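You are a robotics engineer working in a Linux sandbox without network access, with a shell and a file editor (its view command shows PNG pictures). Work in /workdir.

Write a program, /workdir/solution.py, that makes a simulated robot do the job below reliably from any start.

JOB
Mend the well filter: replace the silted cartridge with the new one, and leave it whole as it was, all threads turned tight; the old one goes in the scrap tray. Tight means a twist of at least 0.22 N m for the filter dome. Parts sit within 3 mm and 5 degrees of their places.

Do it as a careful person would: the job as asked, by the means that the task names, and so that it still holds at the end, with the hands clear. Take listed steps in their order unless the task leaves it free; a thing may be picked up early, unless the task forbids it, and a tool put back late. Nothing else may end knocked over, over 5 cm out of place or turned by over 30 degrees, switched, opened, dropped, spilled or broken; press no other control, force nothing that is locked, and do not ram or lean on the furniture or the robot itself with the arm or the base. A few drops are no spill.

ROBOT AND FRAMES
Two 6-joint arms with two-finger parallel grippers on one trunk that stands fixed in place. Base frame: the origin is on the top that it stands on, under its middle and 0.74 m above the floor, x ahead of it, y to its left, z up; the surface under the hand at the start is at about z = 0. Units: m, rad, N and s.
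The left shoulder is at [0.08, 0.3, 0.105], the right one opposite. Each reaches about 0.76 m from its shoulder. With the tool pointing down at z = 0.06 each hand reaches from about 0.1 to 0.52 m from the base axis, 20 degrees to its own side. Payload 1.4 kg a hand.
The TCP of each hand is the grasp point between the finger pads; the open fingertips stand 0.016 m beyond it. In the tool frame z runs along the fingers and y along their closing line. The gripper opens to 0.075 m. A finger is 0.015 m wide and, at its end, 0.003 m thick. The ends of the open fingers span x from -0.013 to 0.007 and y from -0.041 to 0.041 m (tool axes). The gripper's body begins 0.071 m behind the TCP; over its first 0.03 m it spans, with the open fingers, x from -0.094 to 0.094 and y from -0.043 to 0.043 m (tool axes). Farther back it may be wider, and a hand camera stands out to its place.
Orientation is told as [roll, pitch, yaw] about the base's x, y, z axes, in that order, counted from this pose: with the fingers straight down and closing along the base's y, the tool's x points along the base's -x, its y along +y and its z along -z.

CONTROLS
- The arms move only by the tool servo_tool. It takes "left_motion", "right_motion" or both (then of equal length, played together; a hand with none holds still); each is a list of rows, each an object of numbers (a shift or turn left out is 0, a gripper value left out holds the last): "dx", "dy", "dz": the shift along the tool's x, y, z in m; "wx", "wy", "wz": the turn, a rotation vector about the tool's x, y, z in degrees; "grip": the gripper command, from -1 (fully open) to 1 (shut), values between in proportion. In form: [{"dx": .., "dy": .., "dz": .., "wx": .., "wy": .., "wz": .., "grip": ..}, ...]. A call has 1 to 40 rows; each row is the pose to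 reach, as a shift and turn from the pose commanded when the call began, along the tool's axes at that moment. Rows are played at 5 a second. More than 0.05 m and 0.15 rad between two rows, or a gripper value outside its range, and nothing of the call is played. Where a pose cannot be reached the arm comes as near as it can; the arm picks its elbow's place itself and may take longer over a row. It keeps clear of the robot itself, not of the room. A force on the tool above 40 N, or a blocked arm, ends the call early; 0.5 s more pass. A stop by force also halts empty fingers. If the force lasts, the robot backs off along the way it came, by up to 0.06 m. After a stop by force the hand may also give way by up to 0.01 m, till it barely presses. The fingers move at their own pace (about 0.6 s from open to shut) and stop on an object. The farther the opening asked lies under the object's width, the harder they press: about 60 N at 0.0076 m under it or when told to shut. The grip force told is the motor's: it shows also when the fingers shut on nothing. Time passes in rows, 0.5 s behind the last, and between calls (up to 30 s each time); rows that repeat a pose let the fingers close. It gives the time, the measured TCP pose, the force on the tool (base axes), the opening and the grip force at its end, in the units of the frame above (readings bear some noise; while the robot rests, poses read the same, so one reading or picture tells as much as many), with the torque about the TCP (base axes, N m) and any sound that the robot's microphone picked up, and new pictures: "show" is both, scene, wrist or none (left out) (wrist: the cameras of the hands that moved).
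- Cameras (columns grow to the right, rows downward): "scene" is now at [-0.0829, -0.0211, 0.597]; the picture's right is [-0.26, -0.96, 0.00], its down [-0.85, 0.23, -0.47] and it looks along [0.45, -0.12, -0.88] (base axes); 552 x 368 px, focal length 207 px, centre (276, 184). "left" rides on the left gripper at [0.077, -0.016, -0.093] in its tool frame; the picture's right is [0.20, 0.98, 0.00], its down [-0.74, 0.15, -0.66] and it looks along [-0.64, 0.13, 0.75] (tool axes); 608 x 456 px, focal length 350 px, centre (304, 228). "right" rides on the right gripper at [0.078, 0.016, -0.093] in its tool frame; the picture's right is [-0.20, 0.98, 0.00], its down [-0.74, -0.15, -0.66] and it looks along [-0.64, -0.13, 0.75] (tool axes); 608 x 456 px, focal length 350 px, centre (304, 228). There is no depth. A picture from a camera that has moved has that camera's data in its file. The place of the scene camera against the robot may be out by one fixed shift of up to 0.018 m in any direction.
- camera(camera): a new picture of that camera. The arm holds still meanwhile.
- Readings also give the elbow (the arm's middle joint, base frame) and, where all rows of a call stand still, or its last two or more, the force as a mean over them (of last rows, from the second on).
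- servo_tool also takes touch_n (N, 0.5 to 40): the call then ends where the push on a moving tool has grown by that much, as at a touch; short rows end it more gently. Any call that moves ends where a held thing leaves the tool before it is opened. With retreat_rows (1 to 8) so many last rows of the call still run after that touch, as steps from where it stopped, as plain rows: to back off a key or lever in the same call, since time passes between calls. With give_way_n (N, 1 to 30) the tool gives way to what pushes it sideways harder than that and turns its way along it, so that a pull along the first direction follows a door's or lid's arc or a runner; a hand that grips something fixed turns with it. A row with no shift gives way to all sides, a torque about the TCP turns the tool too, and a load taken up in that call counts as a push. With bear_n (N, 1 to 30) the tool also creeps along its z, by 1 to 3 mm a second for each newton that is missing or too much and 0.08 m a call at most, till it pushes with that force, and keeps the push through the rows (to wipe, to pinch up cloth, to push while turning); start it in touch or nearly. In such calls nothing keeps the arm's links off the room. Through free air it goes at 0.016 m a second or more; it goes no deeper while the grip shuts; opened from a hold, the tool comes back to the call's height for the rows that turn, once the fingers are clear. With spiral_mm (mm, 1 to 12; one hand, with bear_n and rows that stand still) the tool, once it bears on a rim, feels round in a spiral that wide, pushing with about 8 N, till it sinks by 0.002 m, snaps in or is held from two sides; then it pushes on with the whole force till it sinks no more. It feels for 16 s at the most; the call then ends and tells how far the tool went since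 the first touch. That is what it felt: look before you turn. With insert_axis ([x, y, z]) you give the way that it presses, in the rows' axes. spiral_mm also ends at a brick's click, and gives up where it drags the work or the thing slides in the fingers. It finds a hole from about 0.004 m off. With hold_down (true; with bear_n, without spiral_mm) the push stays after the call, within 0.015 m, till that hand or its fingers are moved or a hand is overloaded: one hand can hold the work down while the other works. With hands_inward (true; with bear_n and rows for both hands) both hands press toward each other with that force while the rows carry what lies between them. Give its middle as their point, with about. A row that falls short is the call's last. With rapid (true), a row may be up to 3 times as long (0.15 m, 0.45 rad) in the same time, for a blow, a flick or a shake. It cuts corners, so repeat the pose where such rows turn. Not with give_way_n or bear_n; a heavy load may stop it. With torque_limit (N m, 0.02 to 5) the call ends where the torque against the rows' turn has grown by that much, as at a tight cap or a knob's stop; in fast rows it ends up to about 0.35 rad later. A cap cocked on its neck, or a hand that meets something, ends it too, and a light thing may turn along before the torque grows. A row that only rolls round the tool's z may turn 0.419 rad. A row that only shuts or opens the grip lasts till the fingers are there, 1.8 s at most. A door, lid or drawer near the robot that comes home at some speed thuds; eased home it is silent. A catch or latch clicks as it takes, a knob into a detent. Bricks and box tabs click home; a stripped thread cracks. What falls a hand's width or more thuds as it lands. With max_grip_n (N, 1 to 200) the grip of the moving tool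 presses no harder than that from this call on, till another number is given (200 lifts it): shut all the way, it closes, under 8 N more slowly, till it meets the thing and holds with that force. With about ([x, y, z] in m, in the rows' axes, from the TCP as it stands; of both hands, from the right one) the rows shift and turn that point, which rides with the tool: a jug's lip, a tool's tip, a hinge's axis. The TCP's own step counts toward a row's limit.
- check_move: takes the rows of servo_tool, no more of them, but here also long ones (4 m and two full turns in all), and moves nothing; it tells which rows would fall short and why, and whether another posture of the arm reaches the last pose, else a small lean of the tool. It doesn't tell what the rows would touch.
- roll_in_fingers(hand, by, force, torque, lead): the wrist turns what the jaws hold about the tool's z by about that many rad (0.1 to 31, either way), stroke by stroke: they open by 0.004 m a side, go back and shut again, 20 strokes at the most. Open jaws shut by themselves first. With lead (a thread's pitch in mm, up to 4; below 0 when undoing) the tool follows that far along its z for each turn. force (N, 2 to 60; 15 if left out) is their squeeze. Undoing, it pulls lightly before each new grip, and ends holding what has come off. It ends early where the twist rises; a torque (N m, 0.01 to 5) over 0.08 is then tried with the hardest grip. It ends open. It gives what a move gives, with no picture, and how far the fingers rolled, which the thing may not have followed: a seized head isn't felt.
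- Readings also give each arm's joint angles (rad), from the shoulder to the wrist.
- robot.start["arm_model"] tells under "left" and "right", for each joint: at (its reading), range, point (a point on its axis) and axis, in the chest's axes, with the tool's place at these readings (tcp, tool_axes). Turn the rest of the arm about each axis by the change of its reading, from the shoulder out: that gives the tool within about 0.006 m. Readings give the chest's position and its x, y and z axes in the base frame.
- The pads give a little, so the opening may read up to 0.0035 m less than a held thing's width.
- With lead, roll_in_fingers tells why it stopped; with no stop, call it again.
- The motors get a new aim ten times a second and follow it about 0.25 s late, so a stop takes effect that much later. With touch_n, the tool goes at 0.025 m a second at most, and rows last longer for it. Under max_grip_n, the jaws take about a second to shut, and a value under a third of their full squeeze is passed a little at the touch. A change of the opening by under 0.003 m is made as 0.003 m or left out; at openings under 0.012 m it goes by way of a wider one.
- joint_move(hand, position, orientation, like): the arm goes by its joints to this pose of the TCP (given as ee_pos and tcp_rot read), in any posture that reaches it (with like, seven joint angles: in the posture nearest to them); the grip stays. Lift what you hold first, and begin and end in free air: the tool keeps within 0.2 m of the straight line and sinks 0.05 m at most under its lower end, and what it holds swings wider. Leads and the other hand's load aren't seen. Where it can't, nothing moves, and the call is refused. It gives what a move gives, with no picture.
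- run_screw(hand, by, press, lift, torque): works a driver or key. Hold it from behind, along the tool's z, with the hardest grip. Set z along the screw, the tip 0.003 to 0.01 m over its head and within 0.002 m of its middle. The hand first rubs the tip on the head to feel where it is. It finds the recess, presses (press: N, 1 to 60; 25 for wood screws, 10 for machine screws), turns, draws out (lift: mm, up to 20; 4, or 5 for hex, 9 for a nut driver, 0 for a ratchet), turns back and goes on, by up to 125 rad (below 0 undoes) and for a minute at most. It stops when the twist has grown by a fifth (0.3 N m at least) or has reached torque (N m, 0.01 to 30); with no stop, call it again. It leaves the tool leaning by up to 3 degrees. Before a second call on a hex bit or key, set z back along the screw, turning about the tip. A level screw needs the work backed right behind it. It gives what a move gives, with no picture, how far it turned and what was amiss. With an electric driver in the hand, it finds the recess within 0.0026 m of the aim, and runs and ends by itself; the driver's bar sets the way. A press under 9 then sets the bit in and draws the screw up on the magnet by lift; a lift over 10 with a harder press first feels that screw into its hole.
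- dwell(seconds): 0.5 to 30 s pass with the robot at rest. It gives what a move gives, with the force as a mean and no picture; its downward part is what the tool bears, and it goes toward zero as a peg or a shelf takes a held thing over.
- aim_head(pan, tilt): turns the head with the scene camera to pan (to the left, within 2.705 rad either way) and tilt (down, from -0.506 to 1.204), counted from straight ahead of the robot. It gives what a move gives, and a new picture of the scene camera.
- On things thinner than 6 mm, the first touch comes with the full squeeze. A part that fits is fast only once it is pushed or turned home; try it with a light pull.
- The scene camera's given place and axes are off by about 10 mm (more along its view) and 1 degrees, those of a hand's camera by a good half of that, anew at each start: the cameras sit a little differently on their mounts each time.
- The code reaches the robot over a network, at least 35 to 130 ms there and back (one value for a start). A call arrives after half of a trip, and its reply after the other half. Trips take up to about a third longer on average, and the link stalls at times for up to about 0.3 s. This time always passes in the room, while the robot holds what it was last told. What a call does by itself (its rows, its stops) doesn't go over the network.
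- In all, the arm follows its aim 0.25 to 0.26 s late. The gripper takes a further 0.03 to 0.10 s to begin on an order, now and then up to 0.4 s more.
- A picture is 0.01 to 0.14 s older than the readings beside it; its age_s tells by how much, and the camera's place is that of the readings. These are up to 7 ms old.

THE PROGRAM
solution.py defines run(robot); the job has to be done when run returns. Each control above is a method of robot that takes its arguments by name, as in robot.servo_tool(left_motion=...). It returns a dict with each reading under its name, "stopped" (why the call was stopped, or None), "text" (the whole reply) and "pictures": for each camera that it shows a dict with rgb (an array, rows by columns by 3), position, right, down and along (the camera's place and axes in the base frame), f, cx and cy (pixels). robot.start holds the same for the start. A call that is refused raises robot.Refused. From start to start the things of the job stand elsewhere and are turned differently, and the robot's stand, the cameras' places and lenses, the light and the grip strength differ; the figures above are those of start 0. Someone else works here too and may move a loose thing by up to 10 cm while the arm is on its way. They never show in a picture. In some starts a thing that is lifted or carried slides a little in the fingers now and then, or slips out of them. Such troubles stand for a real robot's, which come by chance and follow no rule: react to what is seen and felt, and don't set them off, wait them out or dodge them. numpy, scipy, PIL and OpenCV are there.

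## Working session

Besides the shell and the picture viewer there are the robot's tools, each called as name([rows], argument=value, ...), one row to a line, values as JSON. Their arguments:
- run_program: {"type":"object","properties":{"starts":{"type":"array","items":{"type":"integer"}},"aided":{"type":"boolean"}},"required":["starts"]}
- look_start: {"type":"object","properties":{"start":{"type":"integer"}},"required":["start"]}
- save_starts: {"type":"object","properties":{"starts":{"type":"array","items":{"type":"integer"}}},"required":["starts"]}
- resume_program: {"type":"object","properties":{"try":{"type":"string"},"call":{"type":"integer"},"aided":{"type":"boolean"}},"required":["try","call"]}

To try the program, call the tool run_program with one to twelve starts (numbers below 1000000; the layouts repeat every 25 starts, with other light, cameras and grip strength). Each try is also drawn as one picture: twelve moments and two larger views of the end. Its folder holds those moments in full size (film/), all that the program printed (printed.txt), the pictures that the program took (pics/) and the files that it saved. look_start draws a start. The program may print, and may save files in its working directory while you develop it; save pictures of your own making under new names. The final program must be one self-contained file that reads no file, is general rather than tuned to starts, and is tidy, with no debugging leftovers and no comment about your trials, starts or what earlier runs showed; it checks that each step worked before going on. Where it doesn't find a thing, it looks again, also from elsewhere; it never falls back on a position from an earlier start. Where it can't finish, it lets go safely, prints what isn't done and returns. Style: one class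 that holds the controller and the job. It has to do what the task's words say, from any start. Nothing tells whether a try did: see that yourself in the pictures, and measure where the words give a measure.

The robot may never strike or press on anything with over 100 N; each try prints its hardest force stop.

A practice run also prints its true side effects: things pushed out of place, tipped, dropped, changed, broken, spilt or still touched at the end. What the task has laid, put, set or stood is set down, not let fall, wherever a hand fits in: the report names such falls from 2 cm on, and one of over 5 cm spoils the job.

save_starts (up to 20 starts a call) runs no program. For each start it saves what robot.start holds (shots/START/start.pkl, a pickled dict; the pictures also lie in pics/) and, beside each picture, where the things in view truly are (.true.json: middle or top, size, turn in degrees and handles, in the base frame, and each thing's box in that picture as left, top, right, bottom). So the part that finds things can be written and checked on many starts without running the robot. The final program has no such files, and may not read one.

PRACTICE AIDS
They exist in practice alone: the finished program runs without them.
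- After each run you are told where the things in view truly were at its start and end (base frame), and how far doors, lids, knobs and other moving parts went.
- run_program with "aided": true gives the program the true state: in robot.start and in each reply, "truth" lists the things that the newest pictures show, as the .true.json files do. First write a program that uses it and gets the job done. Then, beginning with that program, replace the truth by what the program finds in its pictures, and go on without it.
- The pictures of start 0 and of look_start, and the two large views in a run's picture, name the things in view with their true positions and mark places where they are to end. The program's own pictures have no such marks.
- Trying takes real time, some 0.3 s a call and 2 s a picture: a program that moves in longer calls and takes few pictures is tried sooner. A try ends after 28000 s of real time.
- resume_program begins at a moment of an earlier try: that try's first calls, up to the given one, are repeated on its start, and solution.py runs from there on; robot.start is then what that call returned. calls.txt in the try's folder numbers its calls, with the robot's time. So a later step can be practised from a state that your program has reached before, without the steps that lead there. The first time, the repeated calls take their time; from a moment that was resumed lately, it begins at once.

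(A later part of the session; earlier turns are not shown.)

run_program(starts=[100,102,104,105,107,109,110,112,114,117,119,121], aided=true)

```text
start 100: the program ran to its end; ended at 557 s after 292 calls; force stops 0; side effects: none; picture: runs/046_start100/film.png
truly, at the start (base frame, m): new cartridge middle [0.073, -0.091, 0.035], turned -170.0 degrees; wire screen middle [0.25, 0.1, 0.071], turned -90.0 degrees; filter dome middle [0.25, 0.1, 0.102], turned -90.0 degrees; scrap top [0.27, -0.29, 0.004], turned -90.0 degrees; scrap tray middle [0.27, -0.29, 0.018], turned -90.0 degrees; leaflet middle [0.568, 0.021, 0.133], turned -106.0 degrees; seal grease box middle [0.665, -0.64, 0.028], turned -75.0 degrees
truly, at the end (base frame, m): new cartridge middle [0.25, 0.1, 0.063], turned 120.0 degrees; wire screen middle [0.251, 0.099, 0.071], turned -90.0 degrees; sealing bung middle [0.25, 0.099, 0.106], turned -90.0 degrees; filter dome middle [0.109, 0.06, 0.049], turned -76.0 degrees; silted cartridge middle [0.269, -0.291, 0.039], turned -134.0 degrees; scrap top [0.27, -0.29, 0.004], turned -90.0 degrees; scrap tray middle [0.27, -0.29, 0.018], turned -90.0 degrees; leaflet middle [0.568, 0.021, 0.133], turned -106.0 degrees
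Trying again, because the screen slipped out of the fingers.
Trying again, because no hand can take the screen where it has to go.
calls 292 real 839

start 102: the program ran to its end; ended at 295 s after 135 calls; force stops 0; side effects: none; picture: runs/046_start102/film.png
truly, at the start (base frame, m): new cartridge middle [0.355, -0.348, 0.035], turned 86.0 degrees; wire screen middle [0.212, -0.212, 0.071], turned -45.0 degrees; filter dome middle [0.212, -0.212, 0.102], turned -45.0 degrees; scrap top [0.502, -0.474, 0.004], turned -45.0 degrees; leaflet middle [0.464, -0.139, 0.133], turned -39.0 degrees; scrap tray middle [0.502, -0.474, 0.018], turned -45.0 degrees
truly, at the end (base frame, m): new cartridge middle [0.355, -0.348, 0.035], turned 86.0 degrees; sealing bung middle [0.503, -0.606, 0.018], turned -126.0 degrees; filter dome middle [0.145, 0.0, 0.049], turned 75.0 degrees; silted cartridge middle [0.212, -0.212, 0.063], turned -45.0 degrees; scrap top [0.502, -0.474, 0.004], turned -45.0 degrees; leaflet middle [0.464, -0.139, 0.133], turned -39.0 degrees; scrap tray middle [0.502, -0.474, 0.018], turned -45.0 degrees
Trying again, because there is no clear way for the arm.
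Stopped, because the screen slipped out of the fingers. Not done: set the screen aside, take out the old cartridge, fit the new cartridge, refit the screen, refit the bung, <lambda>, <lambda>, scrap the old cartridge
calls 135 real 396

start 104: the program ran to its end; ended at 1339 s after 623 calls; force stops 0; side effects: none; picture: runs/046_start104/film.png
truly, at the start (base frame, m): new cartridge middle [0.334, 0.124, 0.035], turned 77.0 degrees; wire screen middle [0.212, 0.212, 0.071], turned 45.0 degrees; filter dome middle [0.212, 0.212, 0.102], turned 45.0 degrees; scrap top [0.474, 0.502, 0.004], turned 45.0 degrees; scrap tray middle [0.474, 0.502, 0.018], turned 45.0 degrees
truly, at the end (base frame, m): new cartridge middle [0.212, 0.212, 0.063], turned 95.0 degrees; wire screen middle [0.296, 0.382, 0.031], turned 152.0 degrees; sealing bung middle [0.266, 0.448, 0.017], turned 18.0 degrees; filter dome middle [0.231, 0.031, 0.049], turned 125.0 degrees; silted cartridge middle [0.429, 0.488, 0.039], turned 46.0 degrees; scrap tray middle [0.476, 0.505, 0.018], turned 44.0 degrees; leaflet middle [-0.015, 0.505, 0.133], turned 48.0 degrees
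Trying again, because the screen slipped out of the fingers.
Trying again, because no hand can get at the screen.
Trying again, because no hand can take the screen where it has to go.
Trying again, because the screen doesn't go into its seat.
Trying again, because the screen doesn't go into its seat.
Trying again, because the screen doesn't go into its seat.
Trying again, because the screen doesn't go into its seat.
Trying again, because the screen doesn't go into its seat.
Stopped, because the screen doesn't go into its seat. Not done: refit the screen, refit the bung, <lambda>, <lambda>, scrap the old cartridge
calls 623 real 2653

start 105: the program ran to its end; ended at 532 s after 188 calls; force stops 0; side effects: wf bung on the floor; picture: runs/046_start105/film.png
truly, at the start (base frame, m): new cartridge middle [0.402, -0.3, 0.035], turned 156.0 degrees; wire screen middle [0.247, -0.177, 0.071], turned -45.0 degrees; filter dome middle [0.247, -0.177, 0.102], turned -45.0 degrees; scrap top [0.537, -0.438, 0.004], turned -45.0 degrees; scrap tray middle [0.537, -0.438, 0.018], turned -45.0 degrees; leaflet middle [0.513, 0.016, 0.133], turned -60.0 degrees
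truly, at the end (base frame, m): new cartridge middle [0.402, -0.3, 0.035], turned 156.0 degrees; filter dome middle [0.232, -0.359, 0.049], turned 21.0 degrees; silted cartridge middle [0.248, -0.177, 0.063], turned -45.0 degrees; scrap top [0.537, -0.438, 0.004], turned -45.0 degrees; scrap tray middle [0.537, -0.438, 0.018], turned -45.0 degrees; leaflet middle [0.513, 0.016, 0.133], turned -60.0 degrees
Trying again, because the screen slipped out of the fingers.
Trying again, because no hand can get at the screen.
Trying again, because no hand can get at the screen.
Trying again, because no hand can get at the screen.
Trying again, because no hand can get at the screen.
Stopped, because no hand can get at the screen. Not done: set the screen aside, take out the old cartridge, fit the new cartridge, refit the screen, refit the bung, <lambda>, <lambda>, scrap the old cartridge
calls 188 real 1739

start 107: the program ran to its end; ended at 720 s after 350 calls; force stops 0; side effects: none; picture: runs/046_start107/film.png
truly, at the start (base frame, m): new cartridge middle [0.256, -0.377, 0.035], turned 35.0 degrees; wire screen middle [0.247, -0.177, 0.071], turned -45.0 degrees; filter dome middle [0.247, -0.177, 0.102], turned -45.0 degrees; silted cartridge middle [0.247, -0.177, 0.063], turned -45.0 degrees; scrap top [0.537, -0.438, 0.004], turned -45.0 degrees; scrap tray middle [0.537, -0.438, 0.018], turned -45.0 degrees; leaflet middle [0.612, -0.146, 0.133], turned -45.0 degrees
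truly, at the end (base frame, m): new cartridge middle [0.175, -0.323, 0.035], turned 25.0 degrees; wire screen middle [0.288, -0.023, 0.031], turned -78.0 degrees; sealing bung middle [0.622, 0.17, 0.017], turned -172.0 degrees; filter dome middle [0.373, -0.304, 0.049], turned 3.0 degrees; silted cartridge middle [0.492, -0.422, 0.039], turned -99.0 degrees; scrap tray middle [0.537, -0.438, 0.018], turned -45.0 degrees; leaflet middle [0.612, -0.146, 0.133], turned -45.0 degrees
Trying again, because the screen slipped out of the fingers.
Trying again, because no hand can take the screen where it has to go.
Trying again, because no hand can get at the screen.
Trying again, because there is no clear way for the arm.
Trying again, because there is no clear way for the arm.
Trying again, because the new cartridge is nowhere to be seen.
Trying again, because the new cartridge is nowhere to be seen.
Trying again, because the new cartridge is nowhere to be seen.
Stopped, because the new cartridge is nowhere to be seen. Not done: fit the new cartridge, refit the screen, refit the bung, <lambda>, <lambda>, scrap the old cartridge
calls 350 real 1486

start 109: the program ran to its end; ended at 586 s after 262 calls; force stops 0; side effects: none; picture: runs/046_start109/film.png
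truly, at the start (base frame, m): new cartridge middle [0.445, -0.256, 0.035], turned 63.0 degrees; wire screen middle [0.247, -0.177, 0.071], turned -45.0 degrees; filter dome middle [0.247, -0.177, 0.102], turned -45.0 degrees; scrap tray middle [0.537, -0.438, 0.018], turned -45.0 degrees; leaflet middle [0.534, -0.073, 0.133], turned -58.0 degrees
truly, at the end (base frame, m): new cartridge middle [0.507, -0.3, 0.024], turned -68.0 degrees; wire screen middle [0.179, 0.036, 0.031], turned -4.0 degrees; sealing bung middle [0.179, 0.035, 0.066], turned -4.0 degrees; filter dome middle [0.33, -0.348, 0.049], turned -14.0 degrees; silted cartridge middle [0.49, -0.419, 0.039], turned -58.0 degrees; leaflet middle [0.535, -0.072, 0.133], turned -58.0 degrees; scrap tray middle [0.538, -0.439, 0.018], turned -45.0 degrees
Trying again, because the old cartridge slipped out of the fingers.
Trying again, because the new cartridge slipped out of the fingers.
Trying again, because no hand can take the new cartridge where it has to go.
Trying again, because no hand can get at the new cartridge.
Trying again, because no hand can get at the new cartridge.
Trying again, because no hand can get at the new cartridge.
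Stopped, because no hand can get at the new cartridge. Not done: fit the new cartridge, refit the screen, refit the bung, <lambda>, <lambda>, scrap the old cartridge
calls 262 real 1133

start 110: the program ran to its end; ended at 462 s after 260 calls; force stops 0; side effects: none; picture: runs/046_start110/film.png
truly, at the start (base frame, m): new cartridge middle [0.386, -0.152, 0.035], turned -138.0 degrees; wire screen middle [0.283, -0.212, 0.071], turned -45.0 degrees; filter dome middle [0.283, -0.212, 0.102], turned -41.0 degrees; scrap top [0.429, -0.431, 0.004], turned -54.0 degrees; scrap tray middle [0.429, -0.431, 0.018], turned -54.0 degrees; leaflet middle [0.555, -0.002, 0.133], turned -45.0 degrees
truly, at the end (base frame, m): wire screen middle [0.284, -0.213, 0.071], turned -46.0 degrees; sealing bung middle [0.284, -0.212, 0.106], turned -46.0 degrees; filter dome middle [0.213, 0.0, 0.049], turned 64.0 degrees; silted cartridge middle [0.43, -0.432, 0.039], turned -87.0 degrees; scrap top [0.429, -0.431, 0.004], turned -54.0 degrees; scrap tray middle [0.429, -0.431, 0.018], turned -54.0 degrees; leaflet middle [0.555, -0.002, 0.133], turned -45.0 degrees
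Trying again, because the screen slipped out of the fingers.
calls 260 real 728

start 112: the program ran to its end; ended at 1234 s after 495 calls; force stops 0; side effects: none; picture: runs/046_start112/film.png
truly, at the start (base frame, m): new cartridge middle [0.414, -0.323, 0.035], turned 115.0 degrees; wire screen middle [0.247, -0.177, 0.071], turned -45.0 degrees; filter dome middle [0.247, -0.177, 0.102], turned -45.0 degrees; scrap tray middle [0.537, -0.438, 0.018], turned -45.0 degrees; leaflet middle [0.607, -0.177, 0.133], turned -58.0 degrees
truly, at the end (base frame, m): wire screen middle [0.248, -0.176, 0.071], turned -17.0 degrees; sealing bung middle [0.248, -0.176, 0.106], turned -17.0 degrees; filter dome middle [0.174, 0.034, 0.049], turned 67.0 degrees; silted cartridge middle [0.413, -0.101, 0.024], turned -149.0 degrees; scrap top [0.537, -0.438, 0.004], turned -45.0 degrees; leaflet middle [0.607, -0.177, 0.133], turned -58.0 degrees; scrap tray middle [0.537, -0.438, 0.018], turned -45.0 degrees
Trying again, because the old cartridge slipped out of the fingers.
Trying again, because no hand can get at the old cartridge.
Trying again, because no hand can get at the old cartridge.
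Trying again, because no hand can get at the old cartridge.
Trying again, because no hand can get at the old cartridge.
Trying again, because the new cartridge slipped out of the fingers.
Trying again, because no hand can take the new cartridge where it has to go.
Trying again, because the new cartridge doesn't go into its seat.
Trying again, because no hand can get at the old cartridge.
Trying again, because no hand can get at the old cartridge.
Trying again, because no hand can get at the old cartridge.
Trying again, because no hand can get at the old cartridge.
Trying again, because no hand can get at the old cartridge.
Stopped, because no hand can get at the old cartridge. Not done: scrap the old cartridge
calls 495 real 2740

start 114: the program ran to its end; ended at 528 s after 300 calls; force stops 0; side effects: none; picture: runs/046_start114/film.png
truly, at the start (base frame, m): new cartridge middle [0.239, -0.369, 0.035], turned 46.0 degrees; wire screen middle [0.247, -0.177, 0.071], turned -45.0 degrees; filter dome middle [0.247, -0.177, 0.102], turned -45.0 degrees; scrap top [0.537, -0.438, 0.004], turned -45.0 degrees; scrap tray middle [0.537, -0.438, 0.018], turned -45.0 degrees; leaflet middle [0.584, -0.111, 0.133], turned -37.0 degrees
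truly, at the end (base frame, m): wire screen middle [0.249, -0.176, 0.071], turned -59.0 degrees; sealing bung middle [0.248, -0.176, 0.106], turned -74.0 degrees; filter dome middle [0.359, -0.319, 0.049], turned -3.0 degrees; silted cartridge middle [0.489, -0.419, 0.039], turned -89.0 degrees; scrap tray middle [0.537, -0.438, 0.018], turned -45.0 degrees; leaflet middle [0.584, -0.111, 0.133], turned -37.0 degrees
Trying again, because the screen slipped out of the fingers.
Trying again, because the old cartridge slipped out of the fingers.
calls 300 real 814

start 117: the program ran to its end; ended at 811 s after 375 calls; force stops 0; side effects: none; picture: runs/046_start117/film.png
truly, at the start (base frame, m): new cartridge middle [0.364, -0.36, 0.035], turned -145.0 degrees; wire screen middle [0.212, -0.212, 0.071], turned -45.0 degrees; filter dome middle [0.212, -0.212, 0.102], turned -45.0 degrees; scrap top [0.502, -0.474, 0.004], turned -45.0 degrees; leaflet middle [0.571, -0.137, 0.133], turned -57.0 degrees; scrap tray middle [0.502, -0.474, 0.018], turned -45.0 degrees
truly, at the end (base frame, m): new cartridge middle [0.213, -0.212, 0.063], turned -136.0 degrees; wire screen middle [0.213, -0.211, 0.071], turned -96.0 degrees; sealing bung middle [0.213, -0.211, 0.106], turned -96.0 degrees; filter dome middle [0.243, -0.043, 0.049], turned 55.0 degrees; silted cartridge middle [0.466, -0.447, 0.028], turned 44.0 degrees; leaflet middle [0.571, -0.137, 0.133], turned -57.0 degrees; scrap tray middle [0.504, -0.476, 0.018], turned -45.0 degrees
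Trying again, because the old cartridge slipped out of the fingers.
Trying again, because no hand can get at the old cartridge.
Trying again, because no hand can get at the old cartridge.
Trying again, because no hand can get at the old cartridge.
Trying again, because no hand can get at the old cartridge.
Trying again, because the new cartridge slipped out of the fingers.
Trying again, because no hand can take the new cartridge where it has to go.
Trying again, because the old cartridge isn't where it was set down.
calls 375 real 1749

start 119: the program ran to its end; ended at 442 s after 257 calls; force stops 0; side effects: none; picture: runs/046_start119/film.png
truly, at the start (base frame, m): new cartridge middle [0.377, -0.293, 0.035], turned 62.0 degrees; wire screen middle [0.247, -0.177, 0.071], turned -45.0 degrees; filter dome middle [0.247, -0.177, 0.102], turned -45.0 degrees; scrap tray middle [0.537, -0.438, 0.018], turned -45.0 degrees; leaflet middle [0.544, -0.06, 0.133], turned -47.0 degrees
truly, at the end (base frame, m): new cartridge middle [0.247, -0.176, 0.063], turned 93.0 degrees; wire screen middle [0.247, -0.177, 0.071], turned -44.0 degrees; sealing bung middle [0.247, -0.177, 0.106], turned -43.0 degrees; filter dome middle [0.164, 0.048, 0.049], turned 72.0 degrees; silted cartridge middle [0.487, -0.419, 0.039], turned -92.0 degrees; scrap tray middle [0.537, -0.438, 0.018], turned -45.0 degrees; leaflet middle [0.544, -0.06, 0.133], turned -47.0 degrees
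Trying again, because the screen slipped out of the fingers.
calls 257 real 676

start 121: the program ran to its end; ended at 787 s after 314 calls; force stops 0; side effects: wf silted was dropped, not set down; picture: runs/046_start121/film.png
truly, at the start (base frame, m): new cartridge middle [0.124, -0.012, 0.035], turned 46.0 degrees; wire screen middle [0.25, 0.1, 0.071], turned -90.0 degrees; filter dome middle [0.25, 0.1, 0.102], turned -90.0 degrees; scrap top [0.27, -0.29, 0.004], turned -90.0 degrees; scrap tray middle [0.27, -0.29, 0.018], turned -90.0 degrees; leaflet middle [0.536, 0.077, 0.133], turned -85.0 degrees; seal grease box middle [0.665, -0.64, 0.028], turned -75.0 degrees
truly, at the end (base frame, m): new cartridge middle [0.095, 0.057, 0.035], turned 98.0 degrees; wire screen middle [0.132, 0.098, 0.031], turned -100.0 degrees; sealing bung middle [0.131, 0.099, 0.066], turned -100.0 degrees; filter dome middle [0.351, 0.378, 0.049], turned 17.0 degrees; silted cartridge middle [0.285, -0.173, 0.023], turned 90.0 degrees; scrap top [0.27, -0.291, 0.004], turned -90.0 degrees; scrap tray middle [0.27, -0.291, 0.018], turned -90.0 degrees; leaflet middle [0.536, 0.077, 0.133], turned -85.0 degrees
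Trying again, because the old cartridge slipped out of the fingers.
Trying again, because no hand can get at the old cartridge.
Trying again, because no hand can get at the old cartridge.
Trying again, because no hand can get at the old cartridge.
Trying again, because no hand can get at the old cartridge.
Trying again, because the new cartridge slipped out of the fingers.
Trying again, because there is no clear way for the arm.
Trying again, because the new cartridge is nowhere to be seen.
Trying again, because the new cartridge is nowhere to be seen.
Trying again, because the new cartridge is nowhere to be seen.
Stopped, because the new cartridge is nowhere to be seen. Not done: fit the new cartridge, refit the screen, refit the bung, <lambda>, <lambda>, scrap the old cartridge
calls 314 real 1788
```

```bash
cd /workdir; cat > lq.sh <<'P'
#!/bin/bash
# lq.sh run from to: log lines by call number, without the servo lines unless they carry a message
awk -v a=$2 -v b=$3 '$1>=a && $1<=b' /workdir/runs/$1/log.txt | sed 's/  */ /g; s/\[ /[/g; s/ \]/]/g; s/ \[[0-9]*s\]//; s/(.* hand): the force on the tool//; s/old cartridge/old/g; s/new cartridge/new/g' | grep -v "^[0-9]* t=.* w [0-9.]* *\(<[^>]*> *\)*$" | grep -v "search .* hand 0.0\|bear -> \|LOWER\|bring ->\|PARK\|INSERT\|LIFT" | cut -c1-${4:-150}
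P
chmod +x lq.sh; grep -n "left the tool\|=====\|FREE_HAND" runs/046_start107/log.txt | cut -c1-60; ./lq.sh 046_start107 285 325
```

```text
2:0 ===== survey_the_bench
38:22 ===== unscrew_the_dome
115:82 ===== set_the_dome_aside
165:116 ===== set_the_screen_aside
189:132 FREE_HAND [361s]
216:142 FREE_HAND [401s]
229:148 FREE_HAND [797s]
325:209 ===== take_out_the_old_cartridge
373:241 ===== fit_the_new_cartridge
386:247 FREE_HAND [1148s]
406:255 FREE_HAND [1185s]
452:278 FREE_HAND [1257s]
498:301 FREE_HAND [1318s]
544:324 FREE_HAND [1390s]
590:347 FREE_HAND [1478s]
286 search new 0 hand 0.18 [-19.2 -63.7 0.] 0
286 search new 0 hand 0.18 [-19.2 -63.7 0.] 0
286 study new False [0.15, 0.22] [-25.2 -234.9 24.] axis [7.1 7. 0.] err[46.8 -88.3 -11.] tilt 90.0/0
286 FIND new
287 search new 0 scene 0.3 [-36.8 -165. 0.] 0
287 search new 90 scene 0.43 [9. -213.9 24.] 134
289 search new 0 hand 0.3 [350.2 -85. 0.] 0
289 search new 90 hand 0.33 [368.9 -120.7 24.] 117
290 search new 0 scene 0.31 [-36.8 -165. 0.] 0
290 search new 90 scene 0.38 [128.4 171.3 24.] -164
292 search new 0 hand 0.21 [0.3 123. 0.] 0
292 search new 90 hand 0.29 [-415.2 707.1 24.] -136
293 search new 0 scene 0.09 [-76.8 168. 0.] 0
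293 search new 90 scene 0.11 [-322.2 -597.9 24.] -136
295 search new 0 hand 0.3 [352.2 -88. 0.] 0
295 search new 90 hand 0.39 [379.4 -121.3 24.] 122
296 search new 0 scene 0.31 [-36.8 -165. 0.] 0
296 search new 90 scene 0.38 [128.4 171.3 24.] -164
298 search new 0 hand 0.2 [330.2 -100. 0.] 0
298 search new 90 hand 0.3 [390.6 -157.5 24.] 124
299 search new 0 scene 0.3 [-36.8 -165. 0.] 0
299 search new 90 scene 0.39 [11.9 -205.7 24.] 141
300 search new 0 scene 0.33 [-26.8 -161. 0.] 0
300 search new 90 scene 0.47 [-7. -154.8 24.] -150
301 search new 0 scene 0.26 [-120.8 591. 0.] 0
301 search new 90 scene 0.32 [-108.4 623.5 24.] -109
301 FREE_HAND
303 TRACK_DOWN new
305 search new 0 hand 0.12 [-22.2 -68.7 0.] 0
305 search new 0 hand 0.12 [-22.2 -68.7 0.] 0
305 search new 90 hand 0.14 [8.6 -87.8 24.] 158
305 study new False [0.05, 0.1] [-26.2 -72.4 24.] axis [-8.9 4.6 0.] err[44.8 74.1 -11.] tilt 90.0/0
307 search new 0 hand 0.15 [-11.2 -69.7 0.] 0
307 search new 0 hand 0.15 [-11.2 -69.7 0.] 0
307 search new 90 hand 0.2 [22.2 -100.5 24.] 160
307 study new False [0.07, 0.1] [-3.6 -92. 24.] axis [-9.4 3.4 0.] err[67.4 54.4 -11.] tilt 90.0/0
309 search new 0 hand 0.17 [-19.2 -64.7 0.] 0
309 search new 0 hand 0.17 [-19.2 -64.7 0.] 0
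309 study new False [0.11, 0.06] [-19.2 -65.7 34.4] axis [0. 0. 10.] err[52.4 80.6 0.] tilt 0.0/0
309 FIND new
310 search new 0 scene 0.3 [-36.8 -166. 0.] 0
310 search new 90 scene 0.41 [15.8 -204.6 24.] 143
312 search new 0 hand 0.2 [335.2 -108. 0.] 0
312 search new 90 hand 0.35 [371.4 -114.3 24.] 122
313 search new 0 scene 0.28 [-36.8 -166. 0.] 0
313 search new 90 scene 0.33 [128.7 169. 24.] -167
315 search new 0 hand 0.17 [0.3 120. 0.] 0
315 search new 90 hand 0.33 [-416.4 708.9 24.] -128
316 search new 0 scene 0.11 [-66.8 189. 0.] 0
316 search new 90 scene 0.12 [-324.2 -598.9 24.] -136
318 search new 0 hand 0.3 [352.2 -90. 0.] 0
318 search new 90 hand 0.5 [382.9 -117.8 24.] 129
319 search new 0 scene 0.28 [-36.8 -166. 0.] 0
319 search new 90 scene 0.34 [122.6 142.6 24.] 146
321 search new 0 hand 0.21 [330.2 -99. 0.] 0
321 search new 90 hand 0.3 [390.6 -156.5 24.] 124
322 search new 0 scene 0.29 [-36.8 -166. 0.] 0
322 search new 90 scene 0.38 [11.9 -205.7 24.] 141
323 search new 0 scene 0.36 [-25.8 -161. 0.] 0
323 search new 90 scene 0.5 [-7.5 -152.3 24.] -145
324 search new 0 scene 0.26 [-119.8 591. 0.] 0
324 search new 90 scene 0.39 [-0.2 -213.6 24.] 143
324 FREE_HAND
```

```bash
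cd /workdir && grep "left the tool\|=====\|FREE_HAND" runs/046_start102/log.txt | cut -c1-60; ./lq.sh 046_start102 110 140; echo; grep "left the tool\|=====" runs/046_start121/log.txt | cut -c1-60; ./lq.sh 046_start121 165 195
```

```text
0 ===== survey_the_bench
21 ===== unscrew_the_dome
81 ===== set_the_dome_aside
114 ===== set_the_screen_aside
129 FREE_HAND [357s]
132 FREE_HAND [391s]
114 search dome 0 hand 0.68 [-69.2 214.3 0.] 75
114 fit True {'filter': 0.0, 'dome': 0.83} tool [-0.1 -0. -0.1] moved [0.3 0.4 -0.] err[-2.4 2.5 -0.5] tilt 0.0/0 dyaw 0 true 120
114 fit True {'filter': 0.0, 'dome': 0.85} tool [-0. -0. 0.1] moved [0. 0.1 -0.1] err[-2.4 2.6 -0.6] tilt 0.1/0 dyaw 0 true 120
114 ===== set_the_screen_aside
115 search new 0 scene 0.23 [83. -68.8 0.] 0
115 parking -> @[97.7 130.4 0.]
115 TAKE screen @[97.7 130.4 0.]
115 plan -> (right 0.332 1.417)
117 fit True {'filter': 0.95, 'screen': 0.76, 'bung': 0.9} tool [0.7 -0.2 -0.] moved [-0.4 -1.5 0.2] err[-0.4 -1.5 -0.3] tilt 0.2/0
118 GRASP screen @[209.6 -210.7 90.2]
128 BRING screen @[97.7 130.4 0.]
129 inhand screen 0.25 slid [-0. -0. -0.9] -0.0 was err[-0.8 -0.9 0.2] tilt 0.2/0 now err[-0.8 -1.1 1.1] tilt 0.2/0
129 travel -> False
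129 travel -> False
129 FREE_HAND
130 search new 0 scene 0.17 [151. 11.2 0.] 0
130 parking -> @[223.7 -421.4 0.]
130 BRING screen @[223.7 -421.4 0.]
131 inhand screen 0.25 slid [0.3 0. -0.3] -0.5 was err[-0.7 -1.6 1.1] tilt 0.2/0 now err[-0.8 -1.8 1.2] tilt 0.4/0
132 FREE_HAND
134 RETIRE

0 ===== survey_the_bench
19 ===== unscrew_the_dome
74 ===== set_the_dome_aside
108 ===== set_the_screen_aside
135 ===== take_out_the_old_cartridge
222 ===== fit_the_new_cartridge
170 BRING old @[261.8 -292.2 4.]
171 inhand old 0.4 slid [-0.8 0.6 0.8] 1.5 was err[0.4 -0.3 0.4] tilt 0.7/0 now err[-0. 0.4 -0.2] tilt 2.1/0
172 t=342 r n=25 [12.6 -393.5 104.9] yaw 52 tilt 18.1 F [3 -2 3] Mz -0.05 w 0.0749 <old err[-22. -120.9 55.2] tilt 1.1/90> heard: thud
172 FREE_HAND
174 TRACK_DOWN old
176 search tray 0 hand 0.75 [16.5 -392.4 0.] 91
176 fit True {'filter': 0.0, 'tray': 0.89} tool [1.4 0.8 -1.] moved [-2.8 -1.8 0.] err[-5.2 -3.2 -0.5] tilt 0.0/0 dyaw 0 true 0
177 not_red -> 0.002
179 search old 0 hand 0.22 [19.3 -285. 0.] 0
179 search old 0 hand 0.22 [19.3 -285. 0.] 0
179 search old 90 hand 0.62 [60.6 -282. 24.] 177
179 study old True [0.14, 0.4] [28.3 -278.7 24.] axis [-10. 0.3 0.] err[-6.5 -5.6 1.] tilt 90.0/90
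179 SCRAP_PLACE
181 search tray 0 hand 0.78 [16.5 -394.2 0.] 91
181 fit True {'filter': 0.0, 'tray': 0.93} tool [0.2 -0. -0.1] moved [-1.1 0.7 0.] err[-3.5 -2.4 -0.5] tilt 0.0/0 dyaw 1 true 0
181 scrap_place -> @[263.9 -324.9 28.]
181 HALFWAY old
182 search new 0 scene 0.97 [-127. -112. 0.] 0
182 parking -> @[227.5 -76.9 0.]
182 FREE_HAND
184 TRACK_DOWN old
186 search tray 0 hand 0.8 [18.2 -393.5 0.] 91
186 fit True {'filter': 0.0, 'tray': 0.91} tool [0.5 -0. -0.1] moved [-2.1 0.4 0.] err[-2.8 -2.1 -0.5] tilt 0.0/0 dyaw 1 true 0
187 not_red -> 0.001
189 search old 0 hand 0.36 [20.3 -268.7 0.] 0
189 search old 90 hand 0.74 [65.7 -270.9 24.] -179
189 study old True [0.15, 0.54] [31.1 -274.1 24.] axis [-10. -0.3 0.] err[-3.8 -1. 1.] tilt 90.0/90
189 SCRAP_PLACE
191 search tray 0 hand 0.79 [18.9 -393.1 0.] 91
191 fit True {'filter': 0.0, 'tray': 0.87} tool [0.3 0.1 -0.] moved [-2.4 -0.4 -0.] err[-2.5 -2.4 -0.5] tilt 0.0/0 dyaw 1 true 0
191 scrap_place -> @[264.8 -324.9 28.]
191 HALFWAY old
192 search new 0 scene 0.97 [-127. -112. 0.] 0
192 parking -> @[227.5 -76.9 0.]
192 FREE_HAND
194 TRACK_DOWN old
```

```bash
cd /workdir && wc -l src/*.py && cat mk.sh mkd.sh lq.sh && cat src/a_head.py
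```

```text
  283 src/a_head.py
  156 src/b_arm.py
  323 src/b_vision.py
  280 src/c_motion.py
  522 src/d_job.py
 1564 total
#!/bin/bash
cd /workdir
if [ "$1" = final ]; then cat src/*.py > solution.py; else cat src/*.py work/debug.py | sed 's/^        if any(matched\[name\] < MATCHED/        self.clarity = matched\n&/; s/^        if score > 0.08:/        self.score = score\n&/; s/^        return score > 0.25/        self.scores = [round(float(f[0]), 2) for f in finds]\n&/' > solution.py; [ -n "$1" ] && echo "RESUME=('$1','$2')" >> solution.py; fi
python -m pyflakes solution.py 2>/dev/null | grep -v "imported but\|redefinition\|RESUME\|never used" ; python -c "import ast;ast.parse(open('solution.py').read())"
#!/bin/bash
# mkd.sh "SEED=0;GATHER=1;DROPS=[...]" [RUN STEP]
cd /workdir; ./mk.sh $2 $3; cat work/drop.py >> solution.py; echo "$1" >> solution.py
#!/bin/bash
# lq.sh run from to: log lines by call number, without the servo lines unless they carry a message
awk -v a=$2 -v b=$3 '$1>=a && $1<=b' /workdir/runs/$1/log.txt | sed 's/  */ /g; s/\[ /[/g; s/ \]/]/g; s/ \[[0-9]*s\]//; s/(.* hand): the force on the tool//; s/old cartridge/old/g; s/new cartridge/new/g' | grep -v "^[0-9]* t=.* w [0-9.]* *\(<[^>]*> *\)*$" | grep -v "search .* hand 0.0\|bear -> \|LOWER\|bring ->\|PARK\|INSERT\|LIFT" | cut -c1-${4:-150}
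"""Replaces the cartridge of a well filter.

The dome is unscrewed and set aside, and so is the screen with its bung. The silted
cartridge goes into the scrap tray, the new one takes its seat, and screen and dome
go back on. The scene camera finds things roughly. The hand cameras fit the things'
outlines, and the same fit estimates how far each arm truly is from where its motors
read it. Poses are 4 x 4 matrices in the base frame; a thing's origin is its foot.
"""
from contextlib import suppress
from types import SimpleNamespace as Record

import cv2
import numpy as np
from scipy.linalg import block_diag
from scipy.ndimage import map_coordinates
from scipy.spatial import ConvexHull
from scipy.spatial.transform import Rotation

MM, DEG = 1e-3, np.pi / 180
UP = np.array([0.0, 0.0, 1.0])
DOWNWARD = np.diag([-1.0, 1.0, -1.0, 1.0])
JOINTS = [0, 1, 3, 4, 5, 6]
BLUE, PALE, STEEL, DARK, RED, BROWN, MESH, SHADE = range(8)


# ---------------------------------------------------------------- rigid motions

def pose(shift=(0, 0, 0), turn=(0, 0, 0)):
    """The 4 x 4 pose of a shift and a rotation vector."""
    result = np.eye(4)
    result[:3, :3] = cv2.Rodrigues(np.array(turn, float))[0]
    result[:3, 3] = shift
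    return result


def framed(position, axes):
    """The pose with this position and these three axes."""
    result = pose(position)
    result[:3, :3] = Rotation.from_matrix(np.transpose(axes)).as_matrix()
    return result


def camera_pose(picture):
    return framed(picture["position"], [picture[axis] for axis in ("right", "down", "along")])


def upright(point, yaw=0.0):
    return pose(point, yaw * UP)


def raised(place, height):
    return pose(height * UP) @ place


def turned(place, turn, pivot):
    """A pose turned by a rotation vector about a point."""
    return pose(pivot, turn) @ pose(-np.asarray(pivot)) @ place


def gap(start, end):
    """The shift and the rotation vector from one pose to another."""
    turn = Rotation.from_matrix(end[:3, :3] @ start[:3, :3].T).as_rotvec()
    return end[:3, 3] - start[:3, 3], turn


def blend(start, end, share):
    shift, turn = gap(start, end)
    return pose(shift * share) @ turned(start, turn * share, start[:3, 3])


def between(start, end, step):
    """Even steps on the straight way from one pose to another."""
    shift, turn = gap(start, end)
    count = int(max(norm(shift) / step, norm(turn) / 0.11)) + 1
    return [blend(start, end, k / count) for k in range(1, count + 1)]


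def direction(heading):
    return np.array([np.cos(heading), np.sin(heading), 0])


def hand_pose(point, heading, tilt):
    """The tool at a point, with its fingers tilted from straight down toward a heading."""
    return upright(point, heading) @ pose(turn=(0, -tilt, 0)) @ DOWNWARD


def apply(place, points):
    return points @ np.swapaxes(place[..., :3, :3], -1, -2) + place[..., None, :3, 3]


def norm(vectors):
    return np.linalg.norm(vectors, axis=-1)


def wrap(angle, period=2 * np.pi):
    return (angle + period / 2) % period - period / 2


def yaw_of(place):
    """The direction at right angles to a pose's y axis, seen from above."""
    return np.arctan2(-place[0, 1], place[1, 1])


def lean_of(place, heading):
    """How far a pose's z axis leans from straight up toward a heading."""
    return np.arctan2(place[:3, 2] @ direction(heading), place[2, 2])


def is_upright(place):
    return place[2, 2] > 0.95


def spun(place, like):
    """A pose turned about its own z axis till its y axis follows that of another."""
    return place @ pose(turn=yaw_of(np.linalg.inv(place) @ like) * UP)


def ramp(values, low, high):
    return np.clip((values - low) / (high - low), 0, 1)


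def grid(*axes):
    return np.stack(np.meshgrid(*axes, indexing="ij"), -1).reshape(-1, len(axes))


def span(half, step):
    return np.arange(-round(half / step), round(half / step) + 1) * step


def standing(rows):
    """Upright poses from rows of x, y, z and yaw."""
    result = np.tile(np.eye(4), (len(rows), 1, 1))
    result[:, :3, :3] = Rotation.from_rotvec(rows[:, 3:] * UP).as_matrix()
    result[:, :3, 3] = rows[:, :3]
    return result


# ---------------------------------------------------------------- shapes (in mm)

def box(xs, ys, zs):
    return grid(xs, ys, zs)


def prism(radius, bottom, top, count=24):
    angles = np.arange(count) * 2 * np.pi / count
    return np.array([(radius * np.cos(a), radius * np.sin(a), z) for a in angles for z in (bottom, top)])


def line(start, end, outward, material, step=3.0):
    """Edge samples: point, tangent, outward direction and the material inside."""
    start, end = np.array(start, float), np.array(end, float)
    count = max(2, int(norm(end - start) / step))
    tangent = (end - start) / norm(end - start)
    return [(*(start + (end - start) * (k + 0.5) / count), *tangent, *outward, material) for k in range(count)]


def polygon(corners, material, step=3.0):
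    corners = np.array(corners, float)
    samples = []
    for start, end in zip(corners, np.roll(corners, 1, 0)):
        outward = (start + end) / 2 - corners.mean(0)
        samples += line(start, end, outward / norm(outward), material, step)
    return samples


def plate(x, y, z, length, width, material, step=3.0):
    signs = (1, 1), (1, -1), (-1, -1), (-1, 1)
    return polygon([(x + i * length / 2, y + j * width / 2, z) for i, j in signs], material, step)


def disc(x, y, z, radius, material, count):
    angles = np.arange(count) * 2 * np.pi / count
    return [(x + radius * c, y + radius * s, z, -s, c, 0, c, s, 0, material)
            for c, s in zip(np.cos(angles), np.sin(angles))]


def drum(radius, bottom, top, material, ends=(-1, 1), step=3.0):
    """Silhouette samples of a cylinder: radius, height, share of the arc, end and material."""
    heights = np.arange(bottom + step / 2, top, step)
    shares = np.linspace(-0.92, 0.92, int(2.9 * radius / step))
    return ([(radius, z, side, 0, material) for z in heights for side in (-1, 1)]
            + [(radius, top if end > 0 else bottom, share, end, material) for end in ends for share in shares])


def arc(radius, height):
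    """Samples of the near half of a ring round a cylinder."""
    return [(radius, height, share, 2, SHADE) for _, _, share, _, _ in drum(radius, 0, 0, SHADE, [1])]


def shape(solids, edges=(), drums=(), wall=0, grip=0, reach=0, stride=8, period=0):
    """A thing as convex solids, fixed edges and silhouettes that move with the eye.

    Where the edges top a wall of some height, those that face the eye drop to its foot.
    grip is the height at which the thing is held, and reach how far beyond the TCP that
    point lies. stride is the step of a search for the thing, and period the turn in
    degrees after which it looks the same, 0 for a round one.
    """
    edges, drums, corners = np.reshape(edges, (-1, 10)), np.reshape(drums, (-1, 5)), np.vstack(solids) * MM
    planes = [np.unique(ConvexHull(np.multiply(s, MM)).equations.round(7), axis=0) for s in solids]
    return Record(planes=planes, corners=corners, radius=norm(corners[:, :2]).max(), height=corners[:, 2].max(),
                  wall=wall * MM, grip=grip * MM * UP, reach=reach * MM, stride=stride * MM, period=period * DEG,
                  edges=edges[:, :9] * ([MM] * 3 + [1] * 6), drums=drums[:, :4] * [MM, MM, 1, 1],
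                  material=np.r_[edges[:, 9], drums[:, 4]].astype(int))


def outline(form, eyes):
    """Points, tangents and outward directions of a shape's edges, seen from each eye."""
    radius, height, share, end = form.drums.T
    x, y, z = eyes.T[:, :, None]
    half = np.arccos(np.minimum(radius / np.hypot(x, y), 1))
    angle = np.arctan2(y, x) + np.where(np.sign(z - height) == end, np.pi + share * (np.pi - half), share * half)
    c, s, level = np.cos(angle), np.sin(angle), np.sign(abs(end))
    columns = radius * c, radius * s, height, -s * level, c * level, 1 - level, c, s, end
    fixed = np.repeat(form.edges[None], len(eyes), 0)
    fixed[..., 2] -= form.wall * (((eyes[:, None] - fixed[..., :3]) * fixed[..., 6:]).sum(-1) > 0)
    return np.split(np.concatenate([fixed, np.stack(np.broadcast_arrays(*columns), -1)], 1), 3, -1)


def resting(form, tilt):
    """The pose of a shape that rests on the bench at a tilt, with its middle over the origin."""
    place = pose(turn=(0, tilt, 0))
    return pose((-np.sin(tilt) * form.height / 2, 0, -apply(place, form.corners)[:, 2].min())) @ place


def distance(form, points):
    """A lower bound of the distance from points, in the shape's frame, to its solids."""
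    return np.min([(points @ p[:, :3].T + p[:, 3]).max(-1) for p in form.planes], 0)


def blocks(form, eye, points, shrink=0.8 * MM):
    """Whether the shape lies between the eye and each of the points."""
    blocked = np.zeros(len(points), bool)
    for planes in form.planes:
        start = planes[:, :3] @ eye + planes[:, 3] + shrink
        rate = (points - eye) @ planes[:, :3].T + 1e-12
        crossing = -start / rate
        blocked |= np.where(rate < 0, crossing, 0).max(1).clip(0) < np.where(rate > 0, crossing, 1).min(1).clip(max=1)
    return blocked


def cartridge(material, core):
    return shape([prism(24, 0, 68.8)], disc(0, 0, 68.7, *core, 24) + disc(0, 0, 68.2, 23.9, SHADE, 36),
                 drum(23.9, 1, 67.8, material), grip=58)


def finger_section(z, back, outer):
    return box((back, 7), (0, outer), (z,))


SHAPES = {
    "filter": shape(
        [box((-110, 110), (-60, 60), (0, 14)), prism(41, 14, 50), prism(35, 50, 63),
         box((-106, 106), (-12, 12), (20, 47)), box((-226, -154), (-60, 10), (0, 22))],
        plate(0, -52, 14, 130, 12.2, PALE) + [s for x in (-72, 72) for s in plate(x, -32, 14, 26.2, 12.2, PALE)]
        + [s for x in (-98, 98) for y in (-48, 48) for s in disc(x, y, 14, 3.9, STEEL, 10)],
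        drum(43.6, 14.5, 15, BLUE, [-1]) + drum(41.1, 22, 49.7, BLUE, [1]) + drum(34.1, 63, 63.5, BLUE, [1]),
        stride=10, period=360),
    "dome": shape(
        [prism(41, 0, 14), prism(35.8, 14, 75), box((-26, 26), (-6, 6), (75, 96))],
        plate(0, 0, 95.3, 54.1, 12, SHADE) + plate(0, 0, 76.8, 54.6, 12.4, SHADE),
        drum(41.5, 2, 12, BLUE, []) + drum(41, 12, 12.6, BLUE, [1]) + drum(35.8, 70.1, 74.1, BLUE), grip=97),
    "screen": shape([prism(28.2, 0, 60)], disc(0, 0, 59.8, 28.2, STEEL, 48) + disc(0, 0, 60, 12, SHADE, 24),
                    arc(28, 5) + arc(28, 52) + [s for k in range(6) for s in arc(27.5, 17.5 + 5.6 * k)[::2]]
                    + drum(27.9, 0, 59.8, MESH), grip=50),
    "bung": shape([prism(8, 0, 12), prism(22, 12, 16), prism(9, 16, 32)], (),
                  arc(21.8, 16.3) + arc(9, 31) + drum(8.8, 0.5, 11, DARK, [-1], 1.5)
                  + drum(21.75, 11.4, 16.1, DARK) + drum(9.1, 16, 31.3, DARK, [1], 1), grip=28, reach=8, stride=6),
    "old cartridge": cartridge(BROWN, (12, STEEL)),
    "new cartridge": cartridge(PALE, (9.5, DARK)),
    "tray": shape([box((-95, 95), (-70, 70), (0, 35))],
                  [s for s in plate(0, 0, 35, 188, 138, RED, 5) if abs(s[0]) < 83 or abs(s[1]) < 58],
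                  wall=34, stride=22, period=180),
    "leaflet": shape([np.vstack([box((-210, 210), (-97, 97), (0,)), box((-210, 210), (45, 60), (265,))])],
                     polygon([(-210, -96, 0), (210, -96, 0), (210, 55, 265), (-210, 55, 265)], PALE, 30),
                     stride=35, period=360),
    "wall": shape([box((-2000, 2000), (500, 2000), (0, 1000))]),  # in the filter's frame
    "finger": shape(
        [np.vstack([finger_section(15, -3, 2), finger_section(-10, -25, 6)]),
         np.vstack([finger_section(-10, -25, 6), finger_section(-55, -55, 23), finger_section(-71, -55, 27)])],
        line((7.3, 2.5, 12), (7.35, 5.3, -4), (0, 1, 0), DARK, 2) + line((7.75, 9.3, -20), (8, 19.5, -45), (0, 1, 0), DARK)
        + line((-6.7, -0.5, 11), (-29.2, 0.3, -15), (0, -1, 0), DARK)
        + line((5.4, 0.7, 16), (5.4, 2.3, 16), (1, 0, 1), DARK, 0.25)),
}
```

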